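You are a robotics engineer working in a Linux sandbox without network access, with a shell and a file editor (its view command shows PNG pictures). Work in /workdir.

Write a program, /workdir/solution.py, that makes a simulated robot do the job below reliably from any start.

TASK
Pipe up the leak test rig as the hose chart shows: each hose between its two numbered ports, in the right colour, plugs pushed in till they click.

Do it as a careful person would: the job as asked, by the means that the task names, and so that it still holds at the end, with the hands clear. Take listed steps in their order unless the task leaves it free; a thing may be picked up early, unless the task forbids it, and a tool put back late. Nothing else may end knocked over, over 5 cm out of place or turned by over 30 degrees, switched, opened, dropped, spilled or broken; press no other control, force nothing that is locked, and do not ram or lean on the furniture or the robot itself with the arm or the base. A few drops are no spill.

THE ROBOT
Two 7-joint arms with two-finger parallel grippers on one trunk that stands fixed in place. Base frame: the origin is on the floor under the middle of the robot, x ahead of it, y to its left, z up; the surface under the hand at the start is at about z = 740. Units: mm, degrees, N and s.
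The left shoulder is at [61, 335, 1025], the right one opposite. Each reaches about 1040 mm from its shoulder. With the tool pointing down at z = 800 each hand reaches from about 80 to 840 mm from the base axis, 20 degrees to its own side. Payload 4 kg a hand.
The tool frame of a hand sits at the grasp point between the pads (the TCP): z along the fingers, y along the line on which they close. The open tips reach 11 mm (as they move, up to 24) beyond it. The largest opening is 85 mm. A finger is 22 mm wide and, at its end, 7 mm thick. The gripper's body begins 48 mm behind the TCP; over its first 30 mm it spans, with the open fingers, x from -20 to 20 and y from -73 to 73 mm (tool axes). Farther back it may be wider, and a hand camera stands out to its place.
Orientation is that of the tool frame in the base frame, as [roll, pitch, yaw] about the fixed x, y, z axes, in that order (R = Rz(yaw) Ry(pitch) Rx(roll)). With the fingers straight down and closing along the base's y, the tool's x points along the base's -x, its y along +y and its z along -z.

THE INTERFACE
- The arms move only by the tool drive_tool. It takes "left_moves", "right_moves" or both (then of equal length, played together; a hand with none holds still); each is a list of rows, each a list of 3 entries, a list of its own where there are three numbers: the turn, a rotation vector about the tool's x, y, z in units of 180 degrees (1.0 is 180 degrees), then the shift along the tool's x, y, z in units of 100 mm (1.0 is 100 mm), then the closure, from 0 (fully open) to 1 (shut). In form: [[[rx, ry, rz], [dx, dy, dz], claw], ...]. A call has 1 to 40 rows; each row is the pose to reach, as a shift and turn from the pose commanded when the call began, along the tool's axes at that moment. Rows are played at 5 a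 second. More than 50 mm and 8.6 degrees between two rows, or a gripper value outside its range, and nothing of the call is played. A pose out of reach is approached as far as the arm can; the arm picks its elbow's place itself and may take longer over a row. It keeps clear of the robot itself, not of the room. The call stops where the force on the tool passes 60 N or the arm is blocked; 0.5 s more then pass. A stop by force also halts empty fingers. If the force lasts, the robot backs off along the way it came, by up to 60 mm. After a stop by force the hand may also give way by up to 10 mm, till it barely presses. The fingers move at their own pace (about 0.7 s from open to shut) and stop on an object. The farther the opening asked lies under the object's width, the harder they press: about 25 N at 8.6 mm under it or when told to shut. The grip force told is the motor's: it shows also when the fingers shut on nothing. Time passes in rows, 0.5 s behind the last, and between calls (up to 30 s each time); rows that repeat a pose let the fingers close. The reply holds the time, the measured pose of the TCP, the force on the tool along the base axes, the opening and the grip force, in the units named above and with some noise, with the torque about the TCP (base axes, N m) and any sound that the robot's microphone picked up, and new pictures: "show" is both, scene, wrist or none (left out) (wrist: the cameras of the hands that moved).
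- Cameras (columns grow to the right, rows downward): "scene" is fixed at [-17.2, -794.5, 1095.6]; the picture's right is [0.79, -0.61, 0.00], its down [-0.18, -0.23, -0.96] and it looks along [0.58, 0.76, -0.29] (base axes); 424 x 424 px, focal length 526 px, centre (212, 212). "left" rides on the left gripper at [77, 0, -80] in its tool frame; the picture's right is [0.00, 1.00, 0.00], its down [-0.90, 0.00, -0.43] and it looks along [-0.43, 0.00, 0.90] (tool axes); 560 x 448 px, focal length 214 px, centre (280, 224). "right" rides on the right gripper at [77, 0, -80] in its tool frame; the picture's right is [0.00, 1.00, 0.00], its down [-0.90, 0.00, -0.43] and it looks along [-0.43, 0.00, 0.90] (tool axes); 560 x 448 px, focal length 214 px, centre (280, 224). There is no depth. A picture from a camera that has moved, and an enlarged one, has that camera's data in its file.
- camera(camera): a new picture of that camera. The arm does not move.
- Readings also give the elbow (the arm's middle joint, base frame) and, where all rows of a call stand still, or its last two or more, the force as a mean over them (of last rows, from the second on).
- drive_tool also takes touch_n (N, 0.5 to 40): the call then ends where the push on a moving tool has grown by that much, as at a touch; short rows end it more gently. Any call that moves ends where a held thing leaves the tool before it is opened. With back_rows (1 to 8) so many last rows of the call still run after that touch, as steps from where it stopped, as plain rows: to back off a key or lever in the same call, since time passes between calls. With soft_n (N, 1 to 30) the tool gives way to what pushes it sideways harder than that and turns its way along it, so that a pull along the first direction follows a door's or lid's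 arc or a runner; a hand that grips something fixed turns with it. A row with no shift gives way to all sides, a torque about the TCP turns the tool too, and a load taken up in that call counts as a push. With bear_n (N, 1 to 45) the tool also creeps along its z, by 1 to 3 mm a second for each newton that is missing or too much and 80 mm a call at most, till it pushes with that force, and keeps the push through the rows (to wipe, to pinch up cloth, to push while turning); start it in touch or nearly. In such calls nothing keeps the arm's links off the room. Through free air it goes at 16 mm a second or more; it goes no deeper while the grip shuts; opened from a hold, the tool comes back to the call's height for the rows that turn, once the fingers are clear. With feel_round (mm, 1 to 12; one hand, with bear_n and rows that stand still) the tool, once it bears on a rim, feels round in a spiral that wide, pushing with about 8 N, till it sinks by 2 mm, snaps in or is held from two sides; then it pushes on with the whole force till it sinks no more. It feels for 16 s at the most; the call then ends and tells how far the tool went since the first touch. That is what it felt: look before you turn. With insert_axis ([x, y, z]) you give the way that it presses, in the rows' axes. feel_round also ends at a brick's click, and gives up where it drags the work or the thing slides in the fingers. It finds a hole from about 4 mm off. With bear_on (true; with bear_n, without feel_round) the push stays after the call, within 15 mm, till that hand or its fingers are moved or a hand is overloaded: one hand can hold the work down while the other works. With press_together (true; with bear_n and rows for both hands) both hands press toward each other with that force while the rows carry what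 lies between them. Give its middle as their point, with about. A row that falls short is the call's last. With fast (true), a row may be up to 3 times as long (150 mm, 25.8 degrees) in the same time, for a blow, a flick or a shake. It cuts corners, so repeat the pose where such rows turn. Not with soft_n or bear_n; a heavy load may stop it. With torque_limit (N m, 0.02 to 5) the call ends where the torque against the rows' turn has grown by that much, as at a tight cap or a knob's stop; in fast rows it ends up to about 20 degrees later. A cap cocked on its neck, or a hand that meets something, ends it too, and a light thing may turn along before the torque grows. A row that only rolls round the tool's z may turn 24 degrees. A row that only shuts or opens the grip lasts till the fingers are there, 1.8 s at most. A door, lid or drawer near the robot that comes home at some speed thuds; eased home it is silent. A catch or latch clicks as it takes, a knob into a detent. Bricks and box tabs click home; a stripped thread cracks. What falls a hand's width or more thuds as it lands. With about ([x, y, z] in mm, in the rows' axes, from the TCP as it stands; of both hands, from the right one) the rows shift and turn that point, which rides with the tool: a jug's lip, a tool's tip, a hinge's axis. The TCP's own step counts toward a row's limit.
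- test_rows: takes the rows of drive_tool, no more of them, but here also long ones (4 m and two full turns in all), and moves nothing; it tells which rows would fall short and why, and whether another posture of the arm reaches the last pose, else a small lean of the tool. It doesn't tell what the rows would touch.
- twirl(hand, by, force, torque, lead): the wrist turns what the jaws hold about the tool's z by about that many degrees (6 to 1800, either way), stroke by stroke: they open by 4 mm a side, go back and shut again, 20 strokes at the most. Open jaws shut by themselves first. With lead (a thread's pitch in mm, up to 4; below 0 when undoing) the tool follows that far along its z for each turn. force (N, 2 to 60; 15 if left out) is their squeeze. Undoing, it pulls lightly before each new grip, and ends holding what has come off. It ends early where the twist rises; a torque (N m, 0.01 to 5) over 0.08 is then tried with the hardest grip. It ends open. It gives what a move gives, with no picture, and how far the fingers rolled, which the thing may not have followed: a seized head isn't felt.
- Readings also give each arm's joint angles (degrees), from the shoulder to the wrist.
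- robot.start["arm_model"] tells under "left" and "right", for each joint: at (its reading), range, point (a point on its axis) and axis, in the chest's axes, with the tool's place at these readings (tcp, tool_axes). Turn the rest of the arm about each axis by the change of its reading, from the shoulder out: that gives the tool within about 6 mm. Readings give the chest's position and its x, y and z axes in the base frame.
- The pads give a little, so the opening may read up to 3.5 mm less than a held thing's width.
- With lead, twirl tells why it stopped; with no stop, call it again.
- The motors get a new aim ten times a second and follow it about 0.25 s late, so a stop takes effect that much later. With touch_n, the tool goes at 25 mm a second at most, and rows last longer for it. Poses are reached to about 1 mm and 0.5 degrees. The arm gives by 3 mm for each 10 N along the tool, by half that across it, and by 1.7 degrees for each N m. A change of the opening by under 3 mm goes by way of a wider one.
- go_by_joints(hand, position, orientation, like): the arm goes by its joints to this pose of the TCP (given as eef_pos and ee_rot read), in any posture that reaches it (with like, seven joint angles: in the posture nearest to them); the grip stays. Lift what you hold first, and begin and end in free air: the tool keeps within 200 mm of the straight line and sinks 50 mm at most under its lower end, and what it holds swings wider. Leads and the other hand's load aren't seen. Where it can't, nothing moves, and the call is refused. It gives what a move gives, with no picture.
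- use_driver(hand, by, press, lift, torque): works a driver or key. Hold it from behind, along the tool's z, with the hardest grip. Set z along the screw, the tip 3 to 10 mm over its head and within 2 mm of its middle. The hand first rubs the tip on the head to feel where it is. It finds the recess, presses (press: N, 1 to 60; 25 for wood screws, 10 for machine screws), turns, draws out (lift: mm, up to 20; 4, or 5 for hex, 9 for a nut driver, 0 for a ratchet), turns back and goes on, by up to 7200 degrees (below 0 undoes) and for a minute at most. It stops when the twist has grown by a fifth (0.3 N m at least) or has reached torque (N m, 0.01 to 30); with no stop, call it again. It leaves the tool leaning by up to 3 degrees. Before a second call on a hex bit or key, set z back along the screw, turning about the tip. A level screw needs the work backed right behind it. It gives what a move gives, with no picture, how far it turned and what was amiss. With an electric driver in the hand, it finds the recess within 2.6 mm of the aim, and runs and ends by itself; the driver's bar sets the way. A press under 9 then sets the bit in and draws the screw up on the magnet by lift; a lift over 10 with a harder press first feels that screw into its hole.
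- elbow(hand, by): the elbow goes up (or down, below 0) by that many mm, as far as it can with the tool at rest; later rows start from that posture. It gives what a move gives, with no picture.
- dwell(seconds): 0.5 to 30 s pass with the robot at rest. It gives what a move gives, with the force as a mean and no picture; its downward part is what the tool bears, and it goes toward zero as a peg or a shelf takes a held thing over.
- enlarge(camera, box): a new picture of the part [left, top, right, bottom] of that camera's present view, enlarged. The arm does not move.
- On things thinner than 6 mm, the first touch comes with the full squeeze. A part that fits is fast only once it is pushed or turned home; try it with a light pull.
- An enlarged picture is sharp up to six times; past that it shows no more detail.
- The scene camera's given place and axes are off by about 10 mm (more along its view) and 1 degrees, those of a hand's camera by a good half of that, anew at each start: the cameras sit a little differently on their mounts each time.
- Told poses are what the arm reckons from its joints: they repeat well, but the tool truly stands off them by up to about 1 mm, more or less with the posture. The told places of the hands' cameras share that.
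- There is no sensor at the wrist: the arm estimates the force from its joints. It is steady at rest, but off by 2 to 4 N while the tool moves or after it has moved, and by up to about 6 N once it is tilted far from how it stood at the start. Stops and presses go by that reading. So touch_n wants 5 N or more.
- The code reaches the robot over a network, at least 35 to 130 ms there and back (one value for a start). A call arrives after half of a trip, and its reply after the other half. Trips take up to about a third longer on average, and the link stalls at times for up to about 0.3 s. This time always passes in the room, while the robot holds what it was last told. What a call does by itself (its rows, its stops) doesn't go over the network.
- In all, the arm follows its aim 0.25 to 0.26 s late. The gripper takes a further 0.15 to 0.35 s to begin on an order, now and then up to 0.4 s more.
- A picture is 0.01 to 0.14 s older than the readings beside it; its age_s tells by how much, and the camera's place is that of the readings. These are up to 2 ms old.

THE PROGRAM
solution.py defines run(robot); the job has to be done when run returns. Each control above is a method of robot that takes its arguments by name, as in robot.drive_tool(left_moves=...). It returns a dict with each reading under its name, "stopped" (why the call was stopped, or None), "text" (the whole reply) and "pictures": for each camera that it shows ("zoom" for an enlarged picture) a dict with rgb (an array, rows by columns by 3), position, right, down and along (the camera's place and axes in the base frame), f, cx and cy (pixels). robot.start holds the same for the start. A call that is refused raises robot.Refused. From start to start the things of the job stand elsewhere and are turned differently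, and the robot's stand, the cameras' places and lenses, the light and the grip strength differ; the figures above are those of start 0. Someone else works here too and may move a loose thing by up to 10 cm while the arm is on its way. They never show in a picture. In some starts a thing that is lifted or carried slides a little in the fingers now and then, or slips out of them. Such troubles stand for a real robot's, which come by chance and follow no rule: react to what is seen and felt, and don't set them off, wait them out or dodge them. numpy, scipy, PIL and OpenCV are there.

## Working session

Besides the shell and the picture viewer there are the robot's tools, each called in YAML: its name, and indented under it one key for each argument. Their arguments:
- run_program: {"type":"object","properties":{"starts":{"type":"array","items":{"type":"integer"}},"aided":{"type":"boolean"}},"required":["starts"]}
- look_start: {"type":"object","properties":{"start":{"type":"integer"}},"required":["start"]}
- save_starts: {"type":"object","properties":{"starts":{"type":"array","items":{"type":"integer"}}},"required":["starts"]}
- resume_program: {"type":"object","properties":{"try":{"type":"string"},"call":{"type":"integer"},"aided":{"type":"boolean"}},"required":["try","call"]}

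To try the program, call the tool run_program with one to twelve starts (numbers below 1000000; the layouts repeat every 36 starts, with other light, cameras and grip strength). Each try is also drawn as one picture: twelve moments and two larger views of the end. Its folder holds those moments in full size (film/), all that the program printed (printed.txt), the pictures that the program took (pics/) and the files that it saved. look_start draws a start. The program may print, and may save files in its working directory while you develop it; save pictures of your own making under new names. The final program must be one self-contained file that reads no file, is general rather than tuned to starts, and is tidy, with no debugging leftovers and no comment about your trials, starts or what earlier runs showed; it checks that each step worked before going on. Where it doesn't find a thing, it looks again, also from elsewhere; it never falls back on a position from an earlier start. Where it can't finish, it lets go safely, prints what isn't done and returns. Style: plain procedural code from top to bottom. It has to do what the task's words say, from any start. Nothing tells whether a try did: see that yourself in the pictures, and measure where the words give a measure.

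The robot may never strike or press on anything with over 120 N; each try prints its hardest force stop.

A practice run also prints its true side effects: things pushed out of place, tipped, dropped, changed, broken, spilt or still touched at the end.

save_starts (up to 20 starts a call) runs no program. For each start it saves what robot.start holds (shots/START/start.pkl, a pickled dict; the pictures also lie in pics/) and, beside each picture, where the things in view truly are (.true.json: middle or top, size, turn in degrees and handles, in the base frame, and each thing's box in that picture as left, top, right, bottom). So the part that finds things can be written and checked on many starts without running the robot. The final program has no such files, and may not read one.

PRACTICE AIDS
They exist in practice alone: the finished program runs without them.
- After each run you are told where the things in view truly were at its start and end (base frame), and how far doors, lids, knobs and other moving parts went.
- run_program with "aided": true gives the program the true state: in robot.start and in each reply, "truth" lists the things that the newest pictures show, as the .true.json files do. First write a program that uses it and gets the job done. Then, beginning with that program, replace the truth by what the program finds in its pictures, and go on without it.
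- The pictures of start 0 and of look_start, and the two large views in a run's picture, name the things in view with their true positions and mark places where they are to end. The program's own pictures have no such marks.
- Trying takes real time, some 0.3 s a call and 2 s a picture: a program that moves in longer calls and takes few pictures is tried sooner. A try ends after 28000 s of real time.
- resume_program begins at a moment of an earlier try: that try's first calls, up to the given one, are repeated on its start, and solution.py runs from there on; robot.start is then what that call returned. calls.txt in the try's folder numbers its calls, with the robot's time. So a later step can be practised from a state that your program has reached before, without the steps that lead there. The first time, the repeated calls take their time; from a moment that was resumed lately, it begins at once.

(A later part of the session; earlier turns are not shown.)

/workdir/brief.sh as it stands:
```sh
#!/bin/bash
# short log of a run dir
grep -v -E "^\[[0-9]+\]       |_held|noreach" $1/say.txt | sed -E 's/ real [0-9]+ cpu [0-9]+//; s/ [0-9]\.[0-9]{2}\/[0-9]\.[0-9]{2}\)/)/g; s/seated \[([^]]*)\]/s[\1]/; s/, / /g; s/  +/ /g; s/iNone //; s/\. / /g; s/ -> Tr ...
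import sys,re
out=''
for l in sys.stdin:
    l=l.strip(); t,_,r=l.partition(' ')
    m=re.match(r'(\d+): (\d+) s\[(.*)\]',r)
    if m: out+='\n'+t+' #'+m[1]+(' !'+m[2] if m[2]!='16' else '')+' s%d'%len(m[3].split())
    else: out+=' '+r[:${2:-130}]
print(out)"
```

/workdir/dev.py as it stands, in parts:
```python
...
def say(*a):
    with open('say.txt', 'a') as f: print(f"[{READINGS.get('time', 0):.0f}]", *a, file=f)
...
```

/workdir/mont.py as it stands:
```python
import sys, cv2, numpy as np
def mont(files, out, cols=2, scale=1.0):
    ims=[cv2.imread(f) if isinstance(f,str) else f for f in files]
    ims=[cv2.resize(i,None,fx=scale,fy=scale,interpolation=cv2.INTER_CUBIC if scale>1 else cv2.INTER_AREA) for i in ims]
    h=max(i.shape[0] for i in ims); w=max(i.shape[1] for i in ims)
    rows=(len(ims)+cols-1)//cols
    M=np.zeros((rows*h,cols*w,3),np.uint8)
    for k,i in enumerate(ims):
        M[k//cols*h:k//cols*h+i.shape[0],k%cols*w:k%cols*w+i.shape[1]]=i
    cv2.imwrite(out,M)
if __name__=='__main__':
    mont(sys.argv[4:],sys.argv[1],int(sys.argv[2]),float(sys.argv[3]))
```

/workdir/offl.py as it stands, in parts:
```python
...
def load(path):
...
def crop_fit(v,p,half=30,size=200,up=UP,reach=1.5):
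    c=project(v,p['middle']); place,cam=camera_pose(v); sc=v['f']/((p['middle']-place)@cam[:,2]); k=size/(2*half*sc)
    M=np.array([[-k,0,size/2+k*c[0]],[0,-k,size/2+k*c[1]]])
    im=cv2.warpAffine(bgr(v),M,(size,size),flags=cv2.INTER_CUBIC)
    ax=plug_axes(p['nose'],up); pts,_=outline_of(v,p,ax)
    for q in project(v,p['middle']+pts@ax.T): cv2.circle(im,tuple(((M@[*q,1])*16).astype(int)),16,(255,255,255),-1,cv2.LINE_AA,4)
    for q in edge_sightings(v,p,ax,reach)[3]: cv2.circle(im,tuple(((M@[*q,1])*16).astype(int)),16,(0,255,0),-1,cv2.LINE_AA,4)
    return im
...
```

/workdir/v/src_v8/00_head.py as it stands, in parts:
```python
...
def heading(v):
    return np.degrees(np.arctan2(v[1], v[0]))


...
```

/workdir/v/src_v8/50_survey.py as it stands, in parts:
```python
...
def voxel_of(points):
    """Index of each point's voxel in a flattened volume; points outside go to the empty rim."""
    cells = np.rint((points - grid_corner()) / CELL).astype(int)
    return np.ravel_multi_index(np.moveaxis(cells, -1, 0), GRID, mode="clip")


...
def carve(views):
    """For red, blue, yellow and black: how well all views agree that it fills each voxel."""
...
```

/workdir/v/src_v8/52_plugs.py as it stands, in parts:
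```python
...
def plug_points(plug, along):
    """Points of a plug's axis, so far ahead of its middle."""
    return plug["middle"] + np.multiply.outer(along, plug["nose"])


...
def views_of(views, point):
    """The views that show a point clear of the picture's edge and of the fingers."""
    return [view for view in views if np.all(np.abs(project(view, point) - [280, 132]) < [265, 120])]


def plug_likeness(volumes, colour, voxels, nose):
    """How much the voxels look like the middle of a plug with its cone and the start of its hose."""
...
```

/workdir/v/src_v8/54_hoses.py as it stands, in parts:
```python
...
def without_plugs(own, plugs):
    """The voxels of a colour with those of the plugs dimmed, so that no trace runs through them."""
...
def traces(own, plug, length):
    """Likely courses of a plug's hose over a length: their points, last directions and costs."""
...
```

View /workdir/v/m.png

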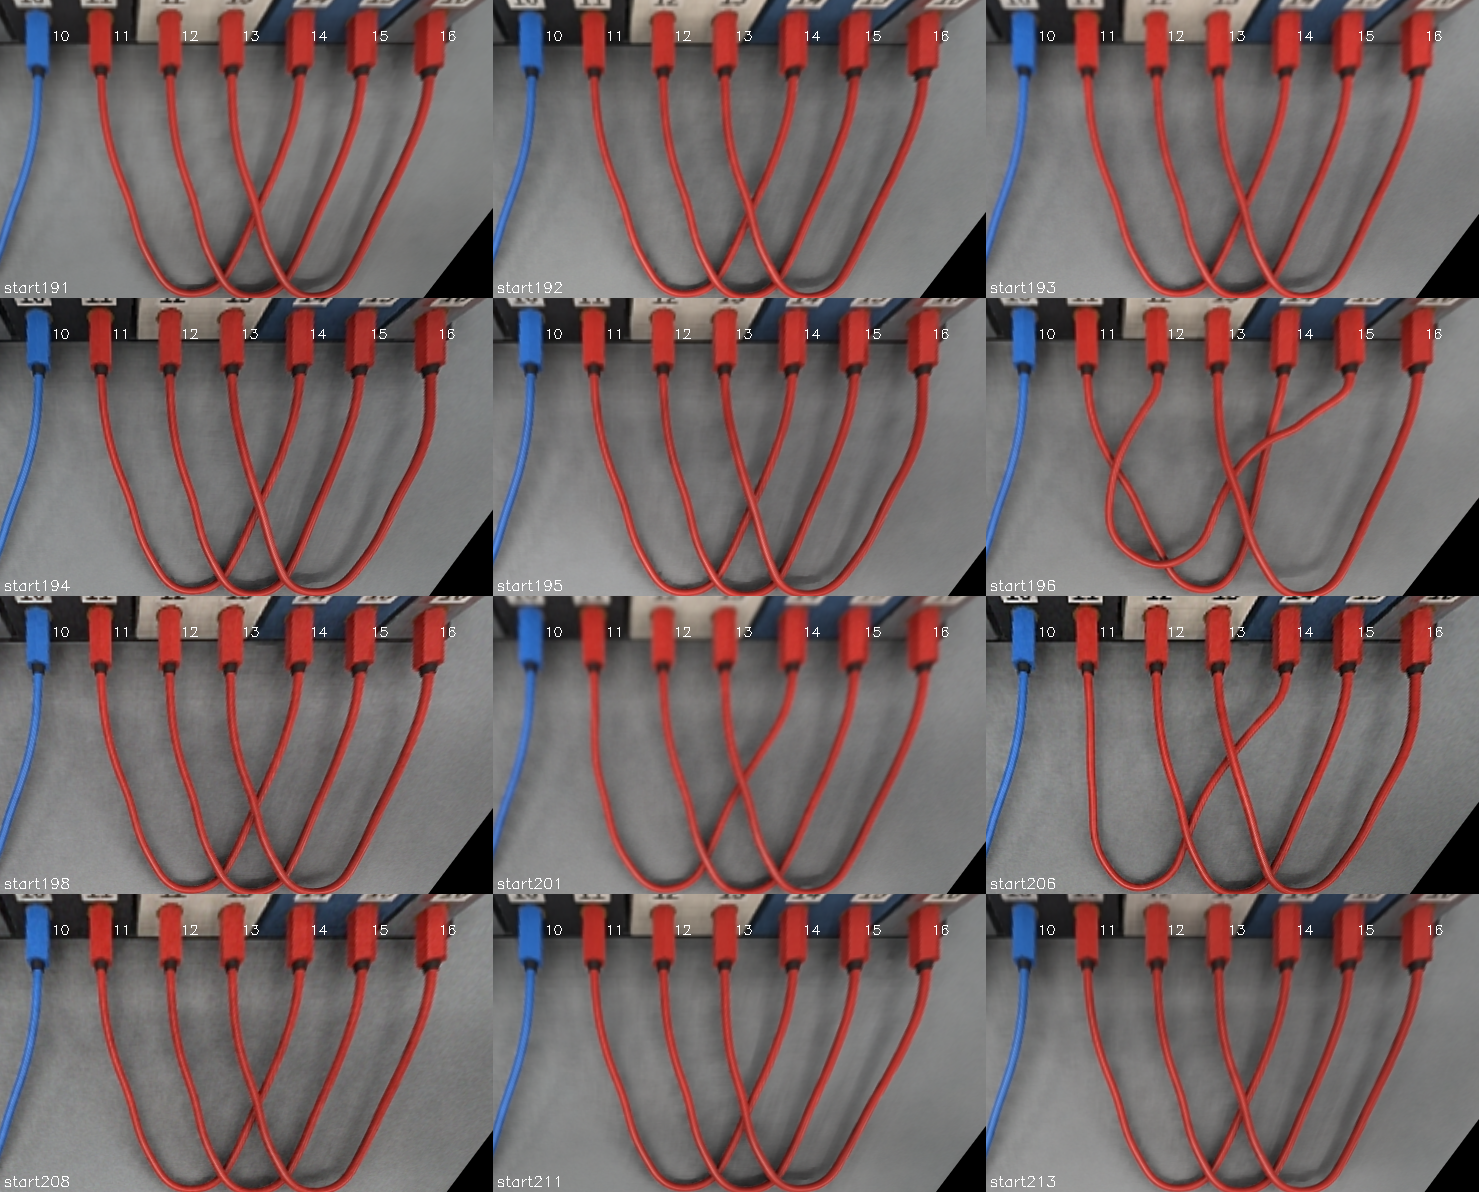

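View /workdir/runs/032_start196/film.png

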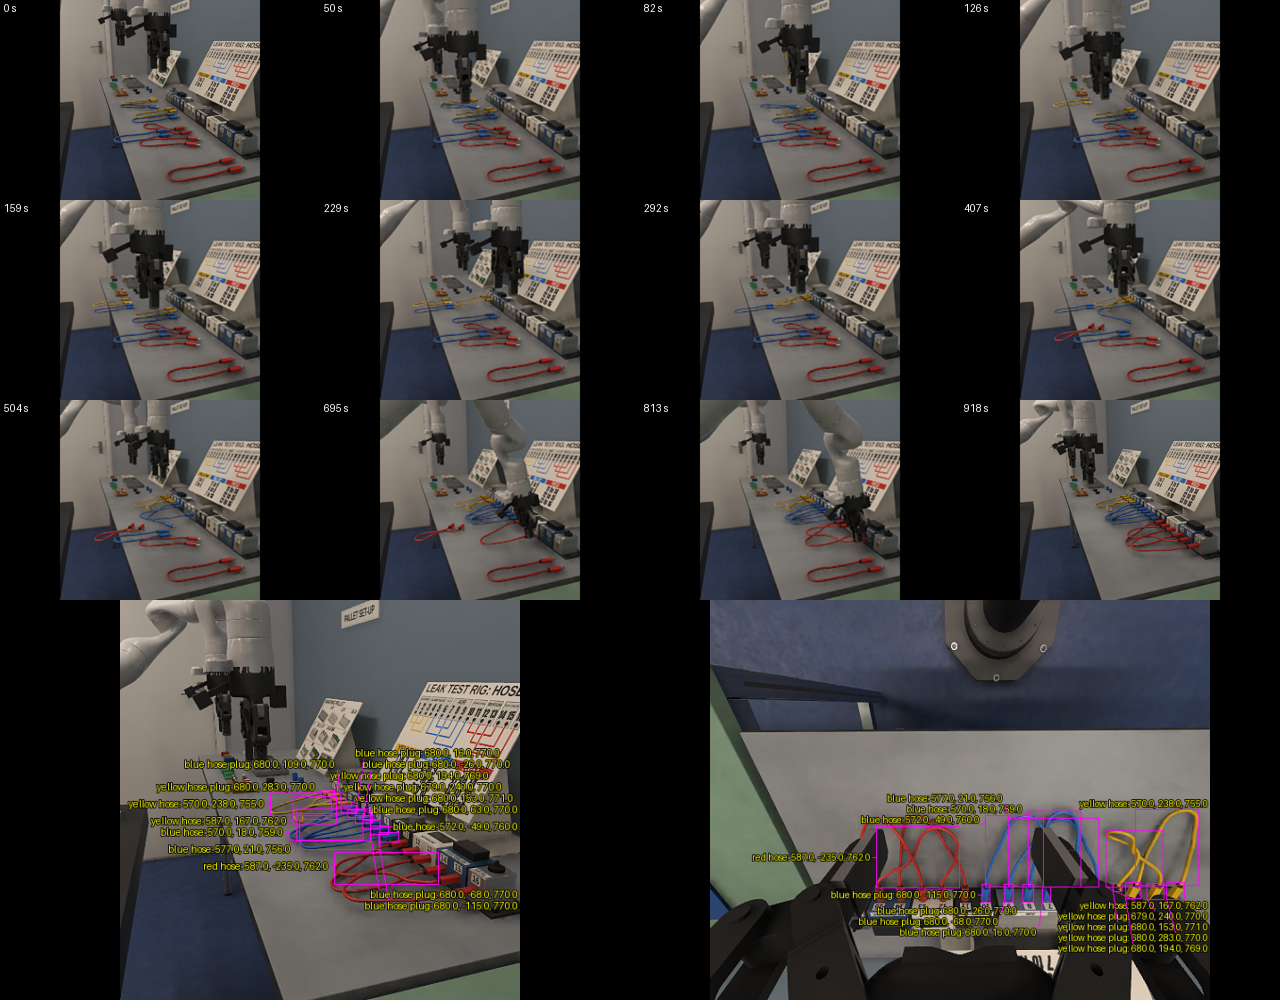

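```bash
cd /workdir && cat b2.sh; echo; grep -n -e '_scene' -e '^\[[0-9]*\] [A-Z_]* ' runs/032_start201/say.txt | cut -c1-150 | head -48; sed -n 1,14p runs/032_start201/say.txt | cut -c1-170
```

```text
#!/bin/bash
# log without the routine insertions
./brief.sh $1 ${2:-90} | sed -E 's/ p-?[0-9]+\)/)/g; s/ t1[3-8] o26//; s/ p0\.0//; s/PLUG_IN/IN/; s/ push//; s/ [0-9]+_trail//; s/ nostop//' | grep -v -E "^\[[0-9]+\] #[0-9]+ s[0-9]+ IN [a-z]\([^)]*\) -> [0-9]+ [lr] \[[^]]*\] y-?[0-9]+( t[0-9]+ o[0-9]+)? r[0-9.]+( p[01]\.[0-9])? w1[345]\.[0-9] S -?[0-9.]+ F-?[0-9]+$"

1:[22] CAL 16 [693.4   1.1 770.7] [0.0, 0.02, -0.02, 0.01, 0.03, 0.05, 0.01, 1.51, -0.5, -5.23, 0.66, 0.14, 0.55] [-0.08, -0.01, -0.02, 0.02, -0.04, 0
2:[51]   UNWIND right [37.0, 11.0, 47.0, 114.0, 171.0, -59.0, 13.0] -> [-32.0, 12.0, -34.0, 112.0, 8.0, 59.0, 173.0] True []
3:[60] 002_scene plugs 16 seated [] real 146 cpu 19
4:[60]       r(81,-285,8 y28 p2 1.18/0.86) r(60,-327,9 y28 p2 1.15/0.81) m51
5:[60]       r(118,-33,8 y-7 p-0 1.21/0.72) r(123,-78,9 y-7 p-0 1.22/0.69) m52
6:[60]       r(154,-368,10 y18 p1 1.09/0.50) r(168,-325,9 y17 p1 1.19/0.48) m51
7:[60]       b(103,-179,9 y-3 p2 1.32/0.80) b(100,-133,9 y-2 p1 1.27/0.83) m50
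8:[60]       b(74,276,9 y8 p4 1.24/0.82) b(67,231,10 y12 p2 1.19/0.87) m50
9:[60]       b(103,37,11 y-50 p1 1.11/0.60) b(115,25,11 y-35 p4 1.17/0.51) m50
10:[60]       y(156,376,9 y3 p-3 1.26/0.78) y(154,329,9 y2 p-2 1.23/0.76) m24
11:[60]       y(79,196,11 y-138 p11 0.95/0.74) y(60,153,8 y20 p2 1.00/0.57) m24
12:[60] PARK y(79,196,11 y-138 p11 0.95/0.74) y(60,153,8 y20 p2 1.00/0.57)
13:[60]   -> park False
14:[60] LAY_OUT y(79,196,11 y-138 p11 0.95/0.74) y(60,153,8 y20 p2 1.00/0.57) []
15:[76]   grip right [ 62. 152.   8.] iNone yaw 20 tilt 17 open 26 room 4.3 price 0.0 -> True 15.9
16:[106] 003_scene plugs 15 seated [] real 247 cpu 26
17:[106]       b(108,28,10 y2 p6 1.20/0.61) b(111,49,11 y31 p-0 1.24/0.44) m61
18:[106]       y(198,-206,8 y26 p2 1.12/0.61) m0
19:[124] 004_scene plugs 15 seated [] real 280 cpu 32
20:[124]       r(168,-323,12 y22 p10 1.10/0.51) r(154,-364,14 y17 p-0 1.08/0.45) m49
21:[124]       b(112,49,10 y30 p-1 1.24/0.54) b(108,28,10 y3 p6 1.18/0.58) m49
22:[124]       y(197,-206,9 y27 p1 1.16/0.62) m0
23:[139] 005_scene plugs 15 seated [] real 315 cpu 38
24:[139]       b(111,50,9 y30 p-0 1.26/0.61) b(109,28,10 y2 p6 1.19/0.62) m49
25:[139]       y(197,-206,10 y27 p2 1.15/0.61) m0
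26:[139] PARK b(74,276,9 y8 p3 1.26/0.79) b(67,233,10 y11 p2 1.22/0.81)
27:[139]    noreach left yaw -81 left hand would fall short: row 3, 4, 5, 6, 7, 8, 9, 10, 11, 12, 13, 14, 15, 16, 17, 18 (row 3: joint 6, 7 at its end
28:[153]   grip left [250. 222.   2.] i34 yaw 99 tilt 30 open 20 room 6.5 price 0.9 -> True 5.2
29:[166]   to [415. 433.  39.]
30:[169]   trail True 006_trail
31:[185] 007_scene plugs 15 seated [] real 412 cpu 45
32:[185]       r(168,-323,11 y21 p7 1.12/0.52) r(154,-365,13 y16 p-1 1.09/0.41) m49
33:[185]       b(230,457,7 y-2 p2 1.47/0.88) b(230,404,8 y-1 p1 1.52/0.73) m24
34:[204] 008_scene plugs 15 seated [] real 457 cpu 52
35:[204]       b(230,403,9 y-3 p1 1.50/0.88) b(230,456,8 y-2 p1 1.48/0.83) m51
36:[221] 009_scene plugs 15 seated [] real 486 cpu 58
37:[221]       b(230,457,8 y-1 p2 1.47/0.81) b(230,403,8 y-2 p2 1.43/0.82) m50
38:[221] PLUG_IN y(156,375,9 y2 p0 1.21/0.74) -> 1
39:[236]   grip left [159. 375.   9.] iNone yaw 2 tilt 15 open 26 room 10.7 price 0.0 -> True 14.1
40:[248]   010_held shift [-0.4 -0.9 -0.5] turn [0.2 2.5] sup 0.88 w 14.1
41:[252]   push S 0.6 F-2 
42:[268] 011_scene plugs 15 seated [1] real 562 cpu 63
43:[268]       y#1(out1.1 1.18/0.71) y(90,206,10 y-47 p2 1.06/0.62) m22
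44:[284] 012_scene plugs 13 seated [1] real 594 cpu 69
45:[284]       y#1(out-0.9 1.14/0.76) y(90,206,10 y-48 p2 1.08/0.75) m20
46:[300] 013_scene plugs 15 seated [1] real 625 cpu 74
47:[300]       y#1(out-0.3 1.18/0.77) y(89,205,9 y-48 p3 1.05/0.72) m21
48:[300] PLUG_IN y(89,205,9 y-48 p3 1.05/0.72) -> 3
[22] CAL 16 [693.4   1.1 770.7] [0.0, 0.02, -0.02, 0.01, 0.03, 0.05, 0.01, 1.51, -0.5, -5.23, 0.66, 0.14, 0.55] [-0.08, -0.01, -0.02, 0.02, -0.04, 0.0, 0.0, -5.53, -0.54,
[51]   UNWIND right [37.0, 11.0, 47.0, 114.0, 171.0, -59.0, 13.0] -> [-32.0, 12.0, -34.0, 112.0, 8.0, 59.0, 173.0] True []
[60] 002_scene plugs 16 seated [] real 146 cpu 19
[60]       r(81,-285,8 y28 p2 1.18/0.86) r(60,-327,9 y28 p2 1.15/0.81) m51
[60]       r(118,-33,8 y-7 p-0 1.21/0.72) r(123,-78,9 y-7 p-0 1.22/0.69) m52
[60]       r(154,-368,10 y18 p1 1.09/0.50) r(168,-325,9 y17 p1 1.19/0.48) m51
[60]       b(103,-179,9 y-3 p2 1.32/0.80) b(100,-133,9 y-2 p1 1.27/0.83) m50
[60]       b(74,276,9 y8 p4 1.24/0.82) b(67,231,10 y12 p2 1.19/0.87) m50
[60]       b(103,37,11 y-50 p1 1.11/0.60) b(115,25,11 y-35 p4 1.17/0.51) m50
[60]       y(156,376,9 y3 p-3 1.26/0.78) y(154,329,9 y2 p-2 1.23/0.76) m24
[60]       y(79,196,11 y-138 p11 0.95/0.74) y(60,153,8 y20 p2 1.00/0.57) m24
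[60] PARK y(79,196,11 y-138 p11 0.95/0.74) y(60,153,8 y20 p2 1.00/0.57)
[60]   -> park False
[60] LAY_OUT y(79,196,11 y-138 p11 0.95/0.74) y(60,153,8 y20 p2 1.00/0.57) []
```

```bash
cd /workdir && for s in 198 213; do echo "== $s"; grep -n -B4 -A8 'CARRY FAILED' runs/032_start$s/say.txt | grep -v noreach | cut -c1-260; done; echo == 196; grep -n -B7 -A4 thud runs/032_start196/say.txt | cut -c1-220
```

```text
== 198
45-[205]       y(128,276,9 y-27 p0 1.31/0.69) y(119,300,10 y-36 p1 1.30/0.58) m48
46-[205] PLUG_IN y(119,300,10 y-36 p1 1.30/0.58) -> 1
48-[220]   grip left [127. 306.  10.] iNone yaw -36 tilt 16 open 20 room 0.7 price 8.3 -> False 0.0
49:[220]   CARRY FAILED 0.0 []
50-[238] 008_scene plugs 16 seated [] real 494 cpu 41
51-[238]       y(112,301,8 y-33 p1 1.33/0.67) y(126,277,9 y-25 p3 1.26/0.70) m50
52-[238] PLUG_IN y(112,301,8 y-33 p1 1.33/0.67) -> 1
55-[245]   -> plug_in False
56-[245] LAY_OUT y(112,301,8 y-33 p1 1.33/0.67) y(126,277,9 y-25 p3 1.26/0.70) [331.0, 6.0]
57-[253]   grip left [150. 326.   8.] i4 yaw -33 tilt 0 open 20 room 7.3 price 0.2 -> True 5.1
== 213
24-[156]       y(213,152,10 y-1 p3 1.39/0.61) y(214,221,11 y5 p4 1.33/0.59) m50
25-[156] PLUG_IN y(92,376,8 y-3 p3 1.33/0.74) -> 1
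26-[169]   grip left [ 95. 376.   8.] iNone yaw -3 tilt 18 open 26 room 11.4 price 0.0 -> True 14.0
27-[181]   short {'left': ([52.0, 331.0, 50.0], [-12.0, -5.3, 28.9], 1.0, [2.3, -1.4, 1.2])} ['left hand out of reach, approached as far as the arm can: row 17 (row 17: joint 3, 7 at its end (1 is at the shoulder); short by 9.0 mm and 1.0 degree']
28:[181]   CARRY FAILED 14.0 ['left hand out of reach, approached as far as the arm can: row 17 (row 17: joint 3, 7 at its end (1 is at the shoulder); short by 9.0 mm and 1.0 degree']
29-[192]   UNWIND left [-113.0, -12.0, -152.0, 110.0, -6.0, 60.0, 143.0] -> [8.0, 17.0, -49.0, 109.0, 14.0, 60.0, 117.0] True []
30-[202] 007_scene plugs 16 seated [] real 469 cpu 35
31-[202]       y(103,221,10 y-38 p-0 1.27/0.68) y(59,335,8 y-3 p6 1.29/0.62) m50
32-[202] PLUG_IN y(59,335,8 y-3 p6 1.29/0.62) -> 1
33-[219]   grip left [ 62. 336.   8.] iNone yaw -3 tilt 21 open 26 room 19.6 price 0.8 -> True 15.7
34-[231]   008_held shift [0.4 0.8 0.6] turn [-0.9 -3.8] sup 0.88 w 15.7
35-[235]   push S 0.6 F-2 
36-[245]   UNWIND left [-103.0, 11.0, -107.0, 126.0, 12.0, 58.0, 168.0] -> [-66.0, 52.0, -118.0, 125.0, 44.0, 86.0, 111.0] True []
== 196
109-[759] 034_scene plugs 16 seated [1, 2, 3, 4, 5, 6, 7, 8, 9, 10, 11, 12, 14] real 1340 cpu 107
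110-[759]       r#12(out-0.2 1.18/0.69) r(131,-249,11 y-39 p-5 1.22/0.69) m35
111-[759] PLUG_IN r(131,-249,11 y-39 p-5 1.22/0.69) -> 15
112-[759]   -> plug_in False
113-[759] LAY_OPEN r(131,-249,11 y-39 p-5 1.22/0.69)
114-[774]   grip right [ 149. -208.   15.] i5 yaw -108 tilt 0 open 20 room 3.5 price 0.2 -> True 4.7
115-[778]   to [ 179. -290.   32.]
116:[783]   heard ['heard: thud']
117-[792] 035_scene plugs 16 seated [1, 2, 3, 4, 5, 6, 7, 8, 9, 10, 11, 12, 14] real 1400 cpu 113
118-[792]       r#12(out-0.0 1.25/0.72) r(188,-220,12 y-34 p-11 1.23/0.53) m39
119-[792] PLUG_IN r(188,-220,12 y-34 p-11 1.23/0.53) -> 15
120-[807]   grip right [ 194. -216.   13.] iNone yaw -34 tilt 4 open 26 room 3.5 price 1.5 -> True 14.9
```

```bash
cd /workdir && cat tv.py; ./b2.sh runs/032_start201 150 | sed -n 1,40p; python3 tv.py 2 32:201:2,3,12,13:0:450
```

```text
"""tv.py cols run/start:n:left[:half] ... -> v/m.png  top views with traces"""
from offl import *
def topview(f,left,half=170,k=1.25,trace=True,back=(-15,430)):
    d=load(f); sc=d['scene']
    c=on_bench(200,left,0)
    vs=[v for v in d['views'] if camera_pose(v)[0][2]>1020] or d['views']
    v=min(vs,key=lambda v:np.linalg.norm((camera_pose(v)[0]-c)[:2]))
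    b,l=np.mgrid[back[0]:back[1]:1/k,left+half:left-half:-1/k]
    im=sample(v['rgb'],project(v,on_bench(b[...,None],l[...,None],6)))
    im=np.clip(im[...,::-1]*125,0,255).astype('u1').copy()
    def px(p):
        q=meet_plane(v,project(v,p),(TABLE+6)*UP,UP); B,L,_=bench_place(q); return (int(16*k*(left+half-L)),int(16*k*(B-back[0])))
    if trace:
      for h in sc['hoses']:
        for a in h['points'][::2]:
            col=cv2.applyColorMap(np.uint8([[np.clip((a[2]-740)*5+90,0,255)]]),cv2.COLORMAP_JET)[0,0].tolist()
            cv2.circle(im,px(a),14,(255,255,255) if abs(a[2]-743)<5 else (0,0,0) if a[2]<740 else (0,255,0),-1,cv2.LINE_AA,4)
      for p in sc['plugs']:
        cv2.line(im,px(plug_points(p,-16)),px(plug_points(p,30)),(255,255,255),1,cv2.LINE_AA,4)
    cv2.putText(im,f.split('/')[1][4:]+' '+f.split('/')[2][:3],(3,im.shape[0]-6),0,0.5,(255,255,255),1)
    return im
if __name__=='__main__':
    ims=[]
    for a in sys.argv[2:]:
        r,s,n,left,*rest=a.split(':')
        for m in n.split(','):
            ims.append(topview(f'runs/{int(r):03d}_start{s}/{int(m):03d}_scene.pkl',float(left),*map(float,rest)))
    mont(ims,'v/m.png',int(sys.argv[1]),1.0)
 CAL 16 [693.4 1.1 770.7] [0.0 0.02 -0.02 0.01 0.03 0.05 0.01 1.51 -0.5 -5.23 0.66 0.14 0.55] [-0.08 -0.01 -0.02 0.02 -0.04 0.0 0.0 -5.53 -0.54 -8.49 0 UNWIND right [37.0 11.0 47.0 114.0 171.0 -59.0 13.0] -> [-32.0 12.0 -34.0 112.0 8.0 59.0 173.0] True []
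[60] #002 s0 PARK y(79,196,11 y-138) y(60,153,8 y20) -> park False LAY_OUT y(79,196,11 y-138) y(60,153,8 y20) [] r [ 62 152 8.] y20 r4.3 w15.9
[106] #003 !15 s0
[124] #004 !15 s0
[139] #005 !15 s0 PARK b(74,276,9 y8) b(67,233,10 y11) l [250 222 2.] i34 y99 t30 o20 r6.5 p0.9 w5.2 to [415 433 39.] trail True
[185] #007 !15 s0
[204] #008 !15 s0
[221] #009 !15 s0 IN y(156,375,9 y2) -> 1 l [159 375 9.] y2 r10.7 w14.1 S 0.6 F-2
[268] #011 !15 s1
[284] #012 !13 s1
[300] #013 !15 s1 IN y(89,205,9 y-48) -> 3 l [ 91 208 9.] y-48 r19.9 w14.4 S 0.9 F-1
[338] #015 !15 s2
[354] #016 !15 s2
[369] #017 !15 s2 LAY_OUT y(197,-206,9 y27) [289.0 1.0] r [ 240 -229 8.] i5 y35 t20 o20 r6.4 p2.0 w5.2 to [162 206 35.]
[415] #018 !14 s2
[430] #019 !14 s2
[533] #024 s4 PARK b(111,50,9 y30) b(109,28,10 y3) r [267 -29 16.] i30 y-11 t30 o14 r1.1 p7.0 w5.2 to [417 52 34.] trail True
[577] #026 s4 PARK r(123,-78,9 y-7) r(121,-44,8 y-14) r [301 -40 6.] i33 y-88 t30 o20 r6.3 p1.0 w5.2 to [415 -62 35.] trail True
[834] #038 !15 s9
[884] #041 !14 s10
[1144] #054 s16
```

View /workdir/v/m.png

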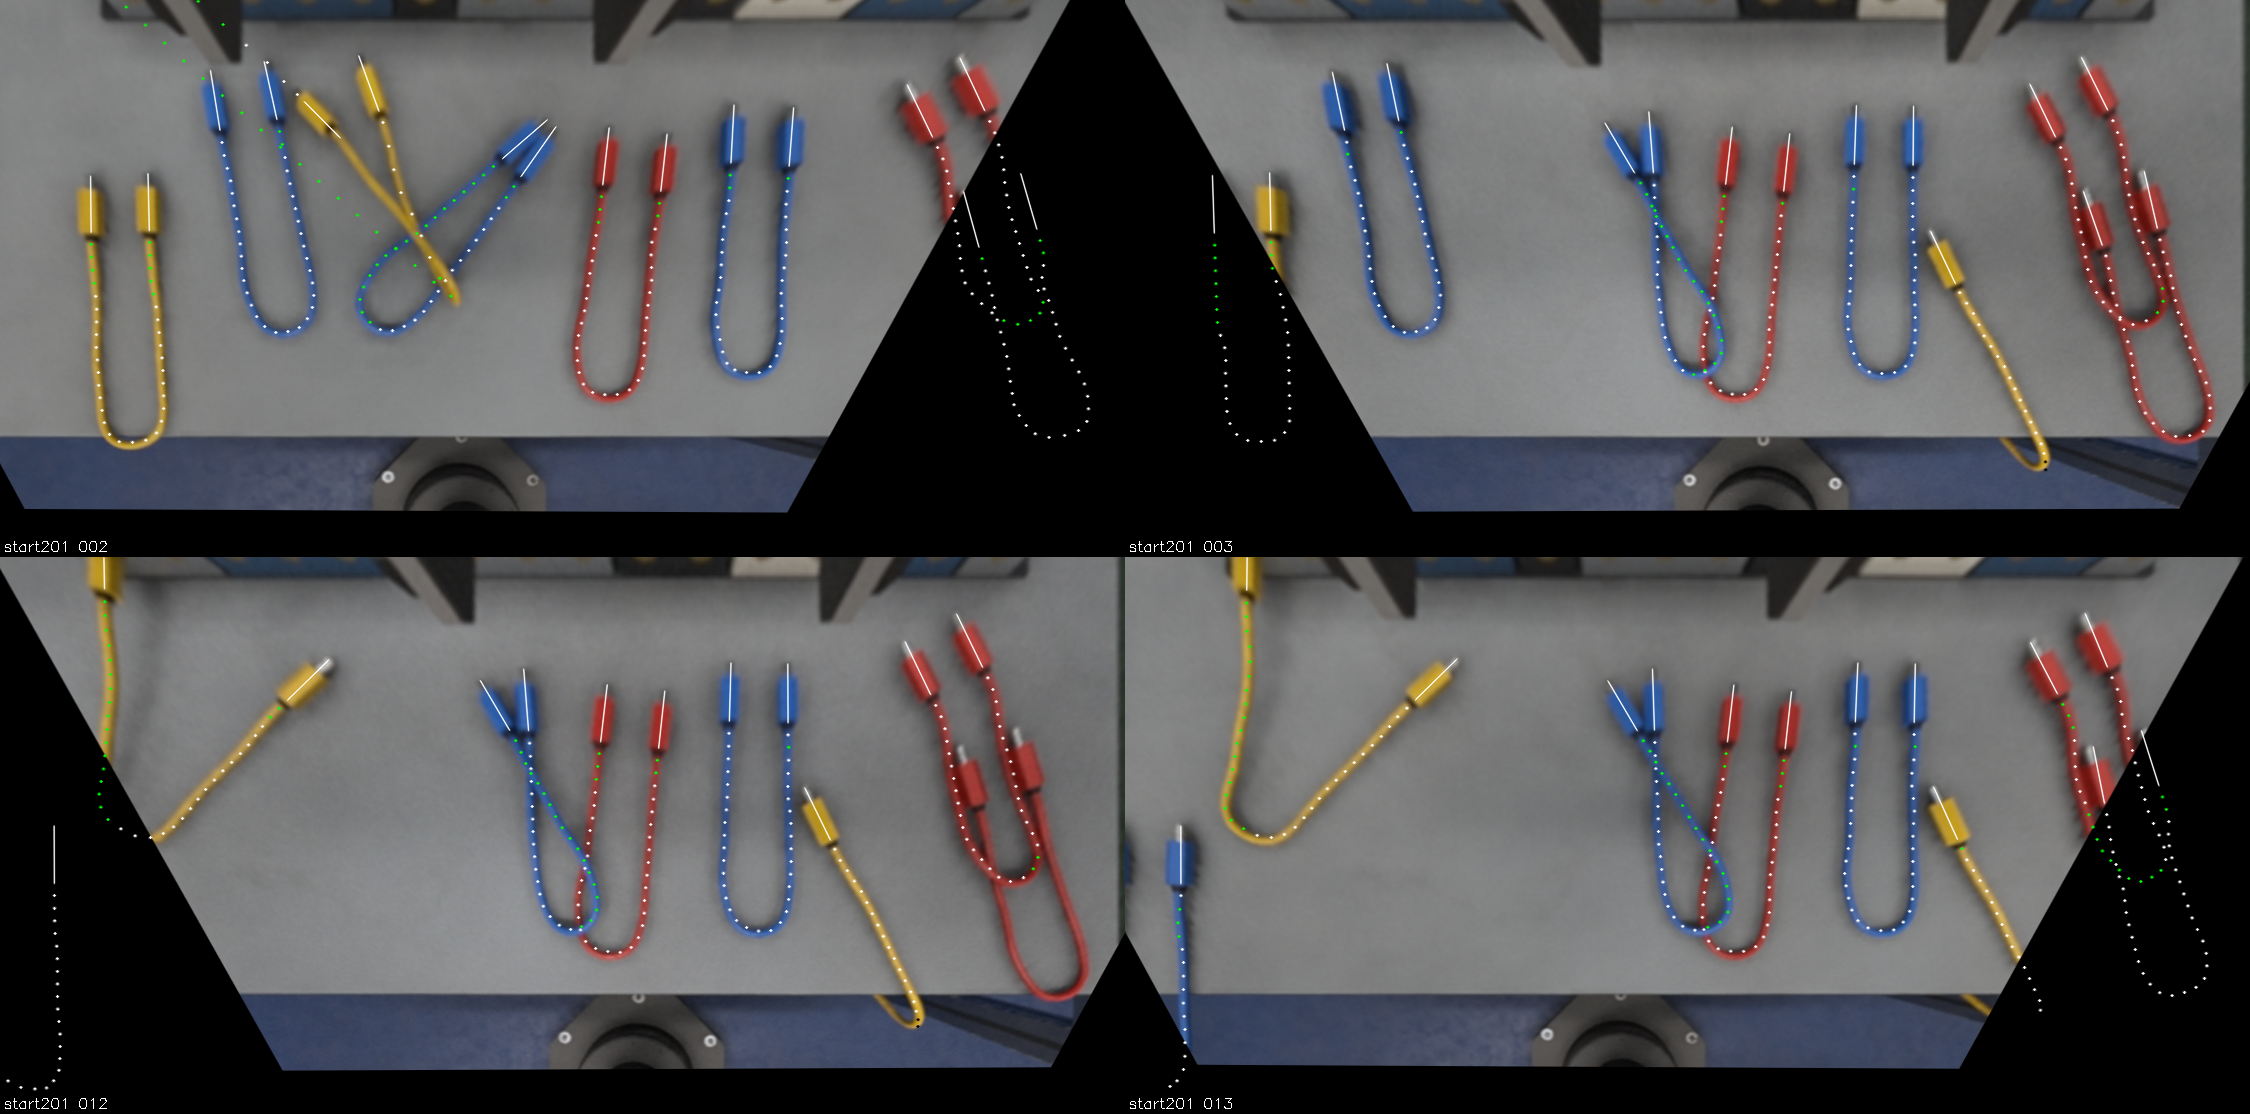

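```bash
cd /workdir && cat offl.py; python3 - <<'EOF'
import re,glob
for f in sorted(glob.glob('runs/02[5-9]*/say.txt')+glob.glob('runs/03*/say.txt')):
    sc=None
    for l in open(f):
        m=re.search(r'(\d+)_scene',l)
        if m: sc=m.group(1)
        if re.match(r'\[\d+\]       ',l):
            for p in re.findall(r'[rby]\([^)]*\)',l):
                y=int(re.search(r' y(-?\d+)',p).group(1))
                if abs(y)>105 and 'start122' not in f: print(f[5:-8],sc,p)
EOF
```

```text
import pickle,glob,time,json,sys,numpy as np
np.set_printoptions(linewidth=200,suppress=True,precision=2)
from mont import mont
for _f in sorted(glob.glob('/workdir/src/*.py')): exec(compile(open(_f).read(),_f,'exec'))
def load(path):
    d=pickle.load(open(path,'rb'))
    if 'MOUNT' in d: d['ERRORS']={h:np.r_[np.zeros(7),m] for h,m in d['MOUNT'].items()}
    ERRORS.update(d['ERRORS']); RIG.update(d['RIG'])
    for v in d['views']:
        v.setdefault('lines',np.zeros((7,6)))
        v['u8']=cv2.imdecode(v['png'],1); v['rgb']=v['u8'].astype('f4')
        if v['f']<300: v['grey']=bench_grey(v)
        v['rgb']=(v['rgb']/v['grey']).astype('f4')
    return d
def bgr(v): return v['u8'][...,::-1].copy()
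def rot(im): return cv2.rotate(im,cv2.ROTATE_180)
S8=(2,4,8,14,19,21,24,26,29,32)
def crop_fit(v,p,half=30,size=200,up=UP,reach=1.5):
    c=project(v,p['middle']); place,cam=camera_pose(v); sc=v['f']/((p['middle']-place)@cam[:,2]); k=size/(2*half*sc)
    M=np.array([[-k,0,size/2+k*c[0]],[0,-k,size/2+k*c[1]]])
    im=cv2.warpAffine(bgr(v),M,(size,size),flags=cv2.INTER_CUBIC)
    ax=plug_axes(p['nose'],up); pts,_=outline_of(v,p,ax)
    for q in project(v,p['middle']+pts@ax.T): cv2.circle(im,tuple(((M@[*q,1])*16).astype(int)),16,(255,255,255),-1,cv2.LINE_AA,4)
    for q in edge_sightings(v,p,ax,reach)[3]: cv2.circle(im,tuple(((M@[*q,1])*16).astype(int)),16,(0,255,0),-1,cv2.LINE_AA,4)
    return im
def draw_scene(plugs,hoses,V=None,k=1.6):
    W,H=int(1040*k),int(440*k)
    if V is None: im=np.zeros((H,W,3),'u1')
    else: im=cv2.resize(rot((np.stack([V[c][...,:8].max(2) for c in ('blue','yellow','red')],-1)*130).astype('u1')),(W,H))
    c0=grid_corner()
    def px(p): return (int(16*k*(1039-(p[1]-c0[1]))),int(16*k*(439-(p[0]-c0[0]))))
    for h in hoses:
        for a,b in zip(h['points'],h['points'][1:]):
            col=cv2.applyColorMap(np.uint8([[np.clip((a[2]-740)*4+70,0,255)]]),cv2.COLORMAP_JET)[0,0].tolist()
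            cv2.line(im,px(a),px(b),col,1,cv2.LINE_AA,4)
        q=px(h['points'][len(h['points'])//2]); cv2.putText(im,f"{h['margin']:.0f}",(q[0]//16-20,q[1]//16+18),0,0.5,(255,255,255),1)
    for p in plugs:
        ax=plug_axes(p['nose']); pts=p['middle']+np.array([[-16,-7,0],[16,-7,0],[30,0,0],[16,7,0],[-16,7,0]])@ax.T
        cv2.polylines(im,[np.array([px(q) for q in pts])],True,(255,255,255),1,cv2.LINE_AA,4)
    return im
def held_view(f,size=420):
    d=load(f); v=d['views'][0]; place,axes=v['tool']
    out=[]
    p=dict(d['after'],middle=place+axes@d['after']['middle'],nose=axes@d['after']['nose'])
    return d,v,p,crop_fit(v,p,32,size,np.cross(p['nose'],axes[:,1]),0.8)
025_start126 003 y(90,355,9 y-124 p-3 0.94/0.77)
025_start126 003 y(139,388,10 y-128 p3 0.91/0.69)
025_start129 008 r(165,-325,8 y-162 p-1 1.23/0.56)
025_start136 003 y(188,418,7 y121 p2 1.33/0.71)
025_start136 003 y(214,405,8 y114 p5 1.33/0.70)
028_start145 005 b(51,308,23 y160 p-36 1.24/0.85)
028_start145 005 b(65,261,20 y161 p-29 1.20/0.72)
028_start145 009 b(32,301,21 y126 p-30 1.08/0.61)
028_start145 010 b(34,301,23 y126 p-28 1.11/0.50)
028_start145 011 b(32,301,20 y124 p-35 1.04/0.62)
029_start145 001 b(51,308,22 y162 p-37 1.31/0.92)
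029_start145 001 b(65,260,20 y162 p-30 1.34/0.86)
030_start163 019 y(152,318,16 y134 p-3 1.09/0.67)
030_start166 042 r(49,-263,7 y-167 p-3 1.02/0.58)
030_start166 043 r(49,-263,7 y-169 p-4 1.06/0.68)
032_start198 004 y(146,370,9 y-139 p1 0.93/0.81)
032_start198 004 y(97,324,9 y-129 p2 0.92/0.75)
032_start201 002 y(79,196,11 y-138 p11 0.95/0.74)
```

```bash
cd /workdir && cat > t26.py <<'EOF'
from offl import *
ims=[]
for a in sys.argv[1:]:
    r,s,n=a.split(':'); d=load(f'runs/{int(r):03d}_start{s}/{int(n):03d}_scene.pkl'); V=carve(d['views'])
    for p in d['scene']['plugs']:
        if 'port' in p or abs(heading(p['nose']))<105: continue
        c=p['colour']; own=without_plugs(V[c],[q for q in d['scene']['plugs'] if q['colour']==c])
        for sgn in (1,-1):
            q=dict(p,nose=sgn*p['nose'])
            al=np.array([-40,-34,-28,-24,-21,-19,-16,-13,0,13,16,19,21,24,28.])
            print(a,c,'yaw %.0f'%heading(q['nose']),'like %.2f'%plug_likeness(V,c,voxel_of(q['middle']),q['nose']),'trace60 %.1f'%traces(own,q,60)[2][0], 'trace170 %.1f'%traces(own,q,170)[2][0])
            if sgn<0:
                print('   own  ',V[c].take(voxel_of(plug_points(q,al)))); print('   black',V['black'].take(voxel_of(plug_points(q,al))))
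        for v in views_of(d['views'],p['middle'])[:6]: ims.append(crop_fit(v,p,45,200))
        while len(ims)%6: ims.append(np.zeros((200,200,3),'u1'))
mont(ims,'v/m.png',6,1.0)
EOF
python3 t26.py 25:126:3 32:198:4 32:201:2 30:163:19
```

```text
25:126:3 yellow yaw -124 like 0.90 trace60 0.6 trace170 3.1
25:126:3 yellow yaw 56 like 0.74 trace60 21.7 trace170 55.5
   own   [0.1  0.1  0.11 0.13 0.16 0.15 0.72 0.93 1.   1.   1.   0.96 0.82 0.94 0.96]
   black [0.11 0.14 0.13 0.17 0.18 0.23 0.22 0.14 0.06 0.06 0.06 0.12 0.38 0.14 0.08]
25:126:3 yellow yaw -128 like 0.90 trace60 0.4 trace170 2.6
25:126:3 yellow yaw 52 like 0.72 trace60 21.9 trace170 61.8
   own   [0.1  0.1  0.11 0.12 0.16 0.19 0.67 1.   1.   1.   1.   0.94 0.87 0.94 1.  ]
   black [0.13 0.14 0.11 0.17 0.22 0.24 0.2  0.06 0.06 0.06 0.06 0.19 0.35 0.16 0.06]
32:198:4 yellow yaw -139 like 0.92 trace60 0.4 trace170 2.8
32:198:4 yellow yaw 41 like 0.76 trace60 21.7 trace170 59.6
   own   [0.1  0.1  0.2  0.2  0.24 0.5  0.92 1.   1.   1.   0.99 0.89 0.76 0.88 1.  ]
   black [0.12 0.16 0.12 0.16 0.19 0.21 0.12 0.06 0.06 0.06 0.07 0.33 0.41 0.15 0.06]
32:198:4 yellow yaw -129 like 0.90 trace60 0.3 trace170 11.4
32:198:4 yellow yaw 51 like 0.70 trace60 22.0 trace170 47.4
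   own   [0.1  0.1  0.14 0.16 0.2  0.28 0.73 0.97 1.   1.   1.   0.89 0.85 0.97 0.99]
   black [0.1  0.1  0.13 0.22 0.16 0.21 0.18 0.09 0.06 0.06 0.06 0.3  0.25 0.09 0.07]
32:201:2 yellow yaw -138 like 0.63 trace60 21.3 trace170 56.8
32:201:2 yellow yaw 42 like 1.01 trace60 1.3 trace170 6.1
   own   [0.87 1.   1.   0.96 0.79 0.61 0.7  0.96 1.   1.   1.   0.72 0.63 0.5  0.3 ]
   black [0.14 0.08 0.08 0.12 0.33 0.47 0.44 0.13 0.08 0.08 0.08 0.19 0.18 0.2  0.52]
30:163:19 yellow yaw 134 like 1.02 trace60 1.2 trace170 5.3
30:163:19 yellow yaw -46 like 0.67 trace60 21.9 trace170 61.8
   own   [0.1  0.1  0.1  0.11 0.12 0.27 0.84 1.   1.   1.   0.87 0.65 0.72 0.94 0.98]
   black [0.12 0.16 0.1  0.1  0.1  0.1  0.1  0.06 0.06 0.06 0.33 0.57 0.37 0.13 0.07]
```

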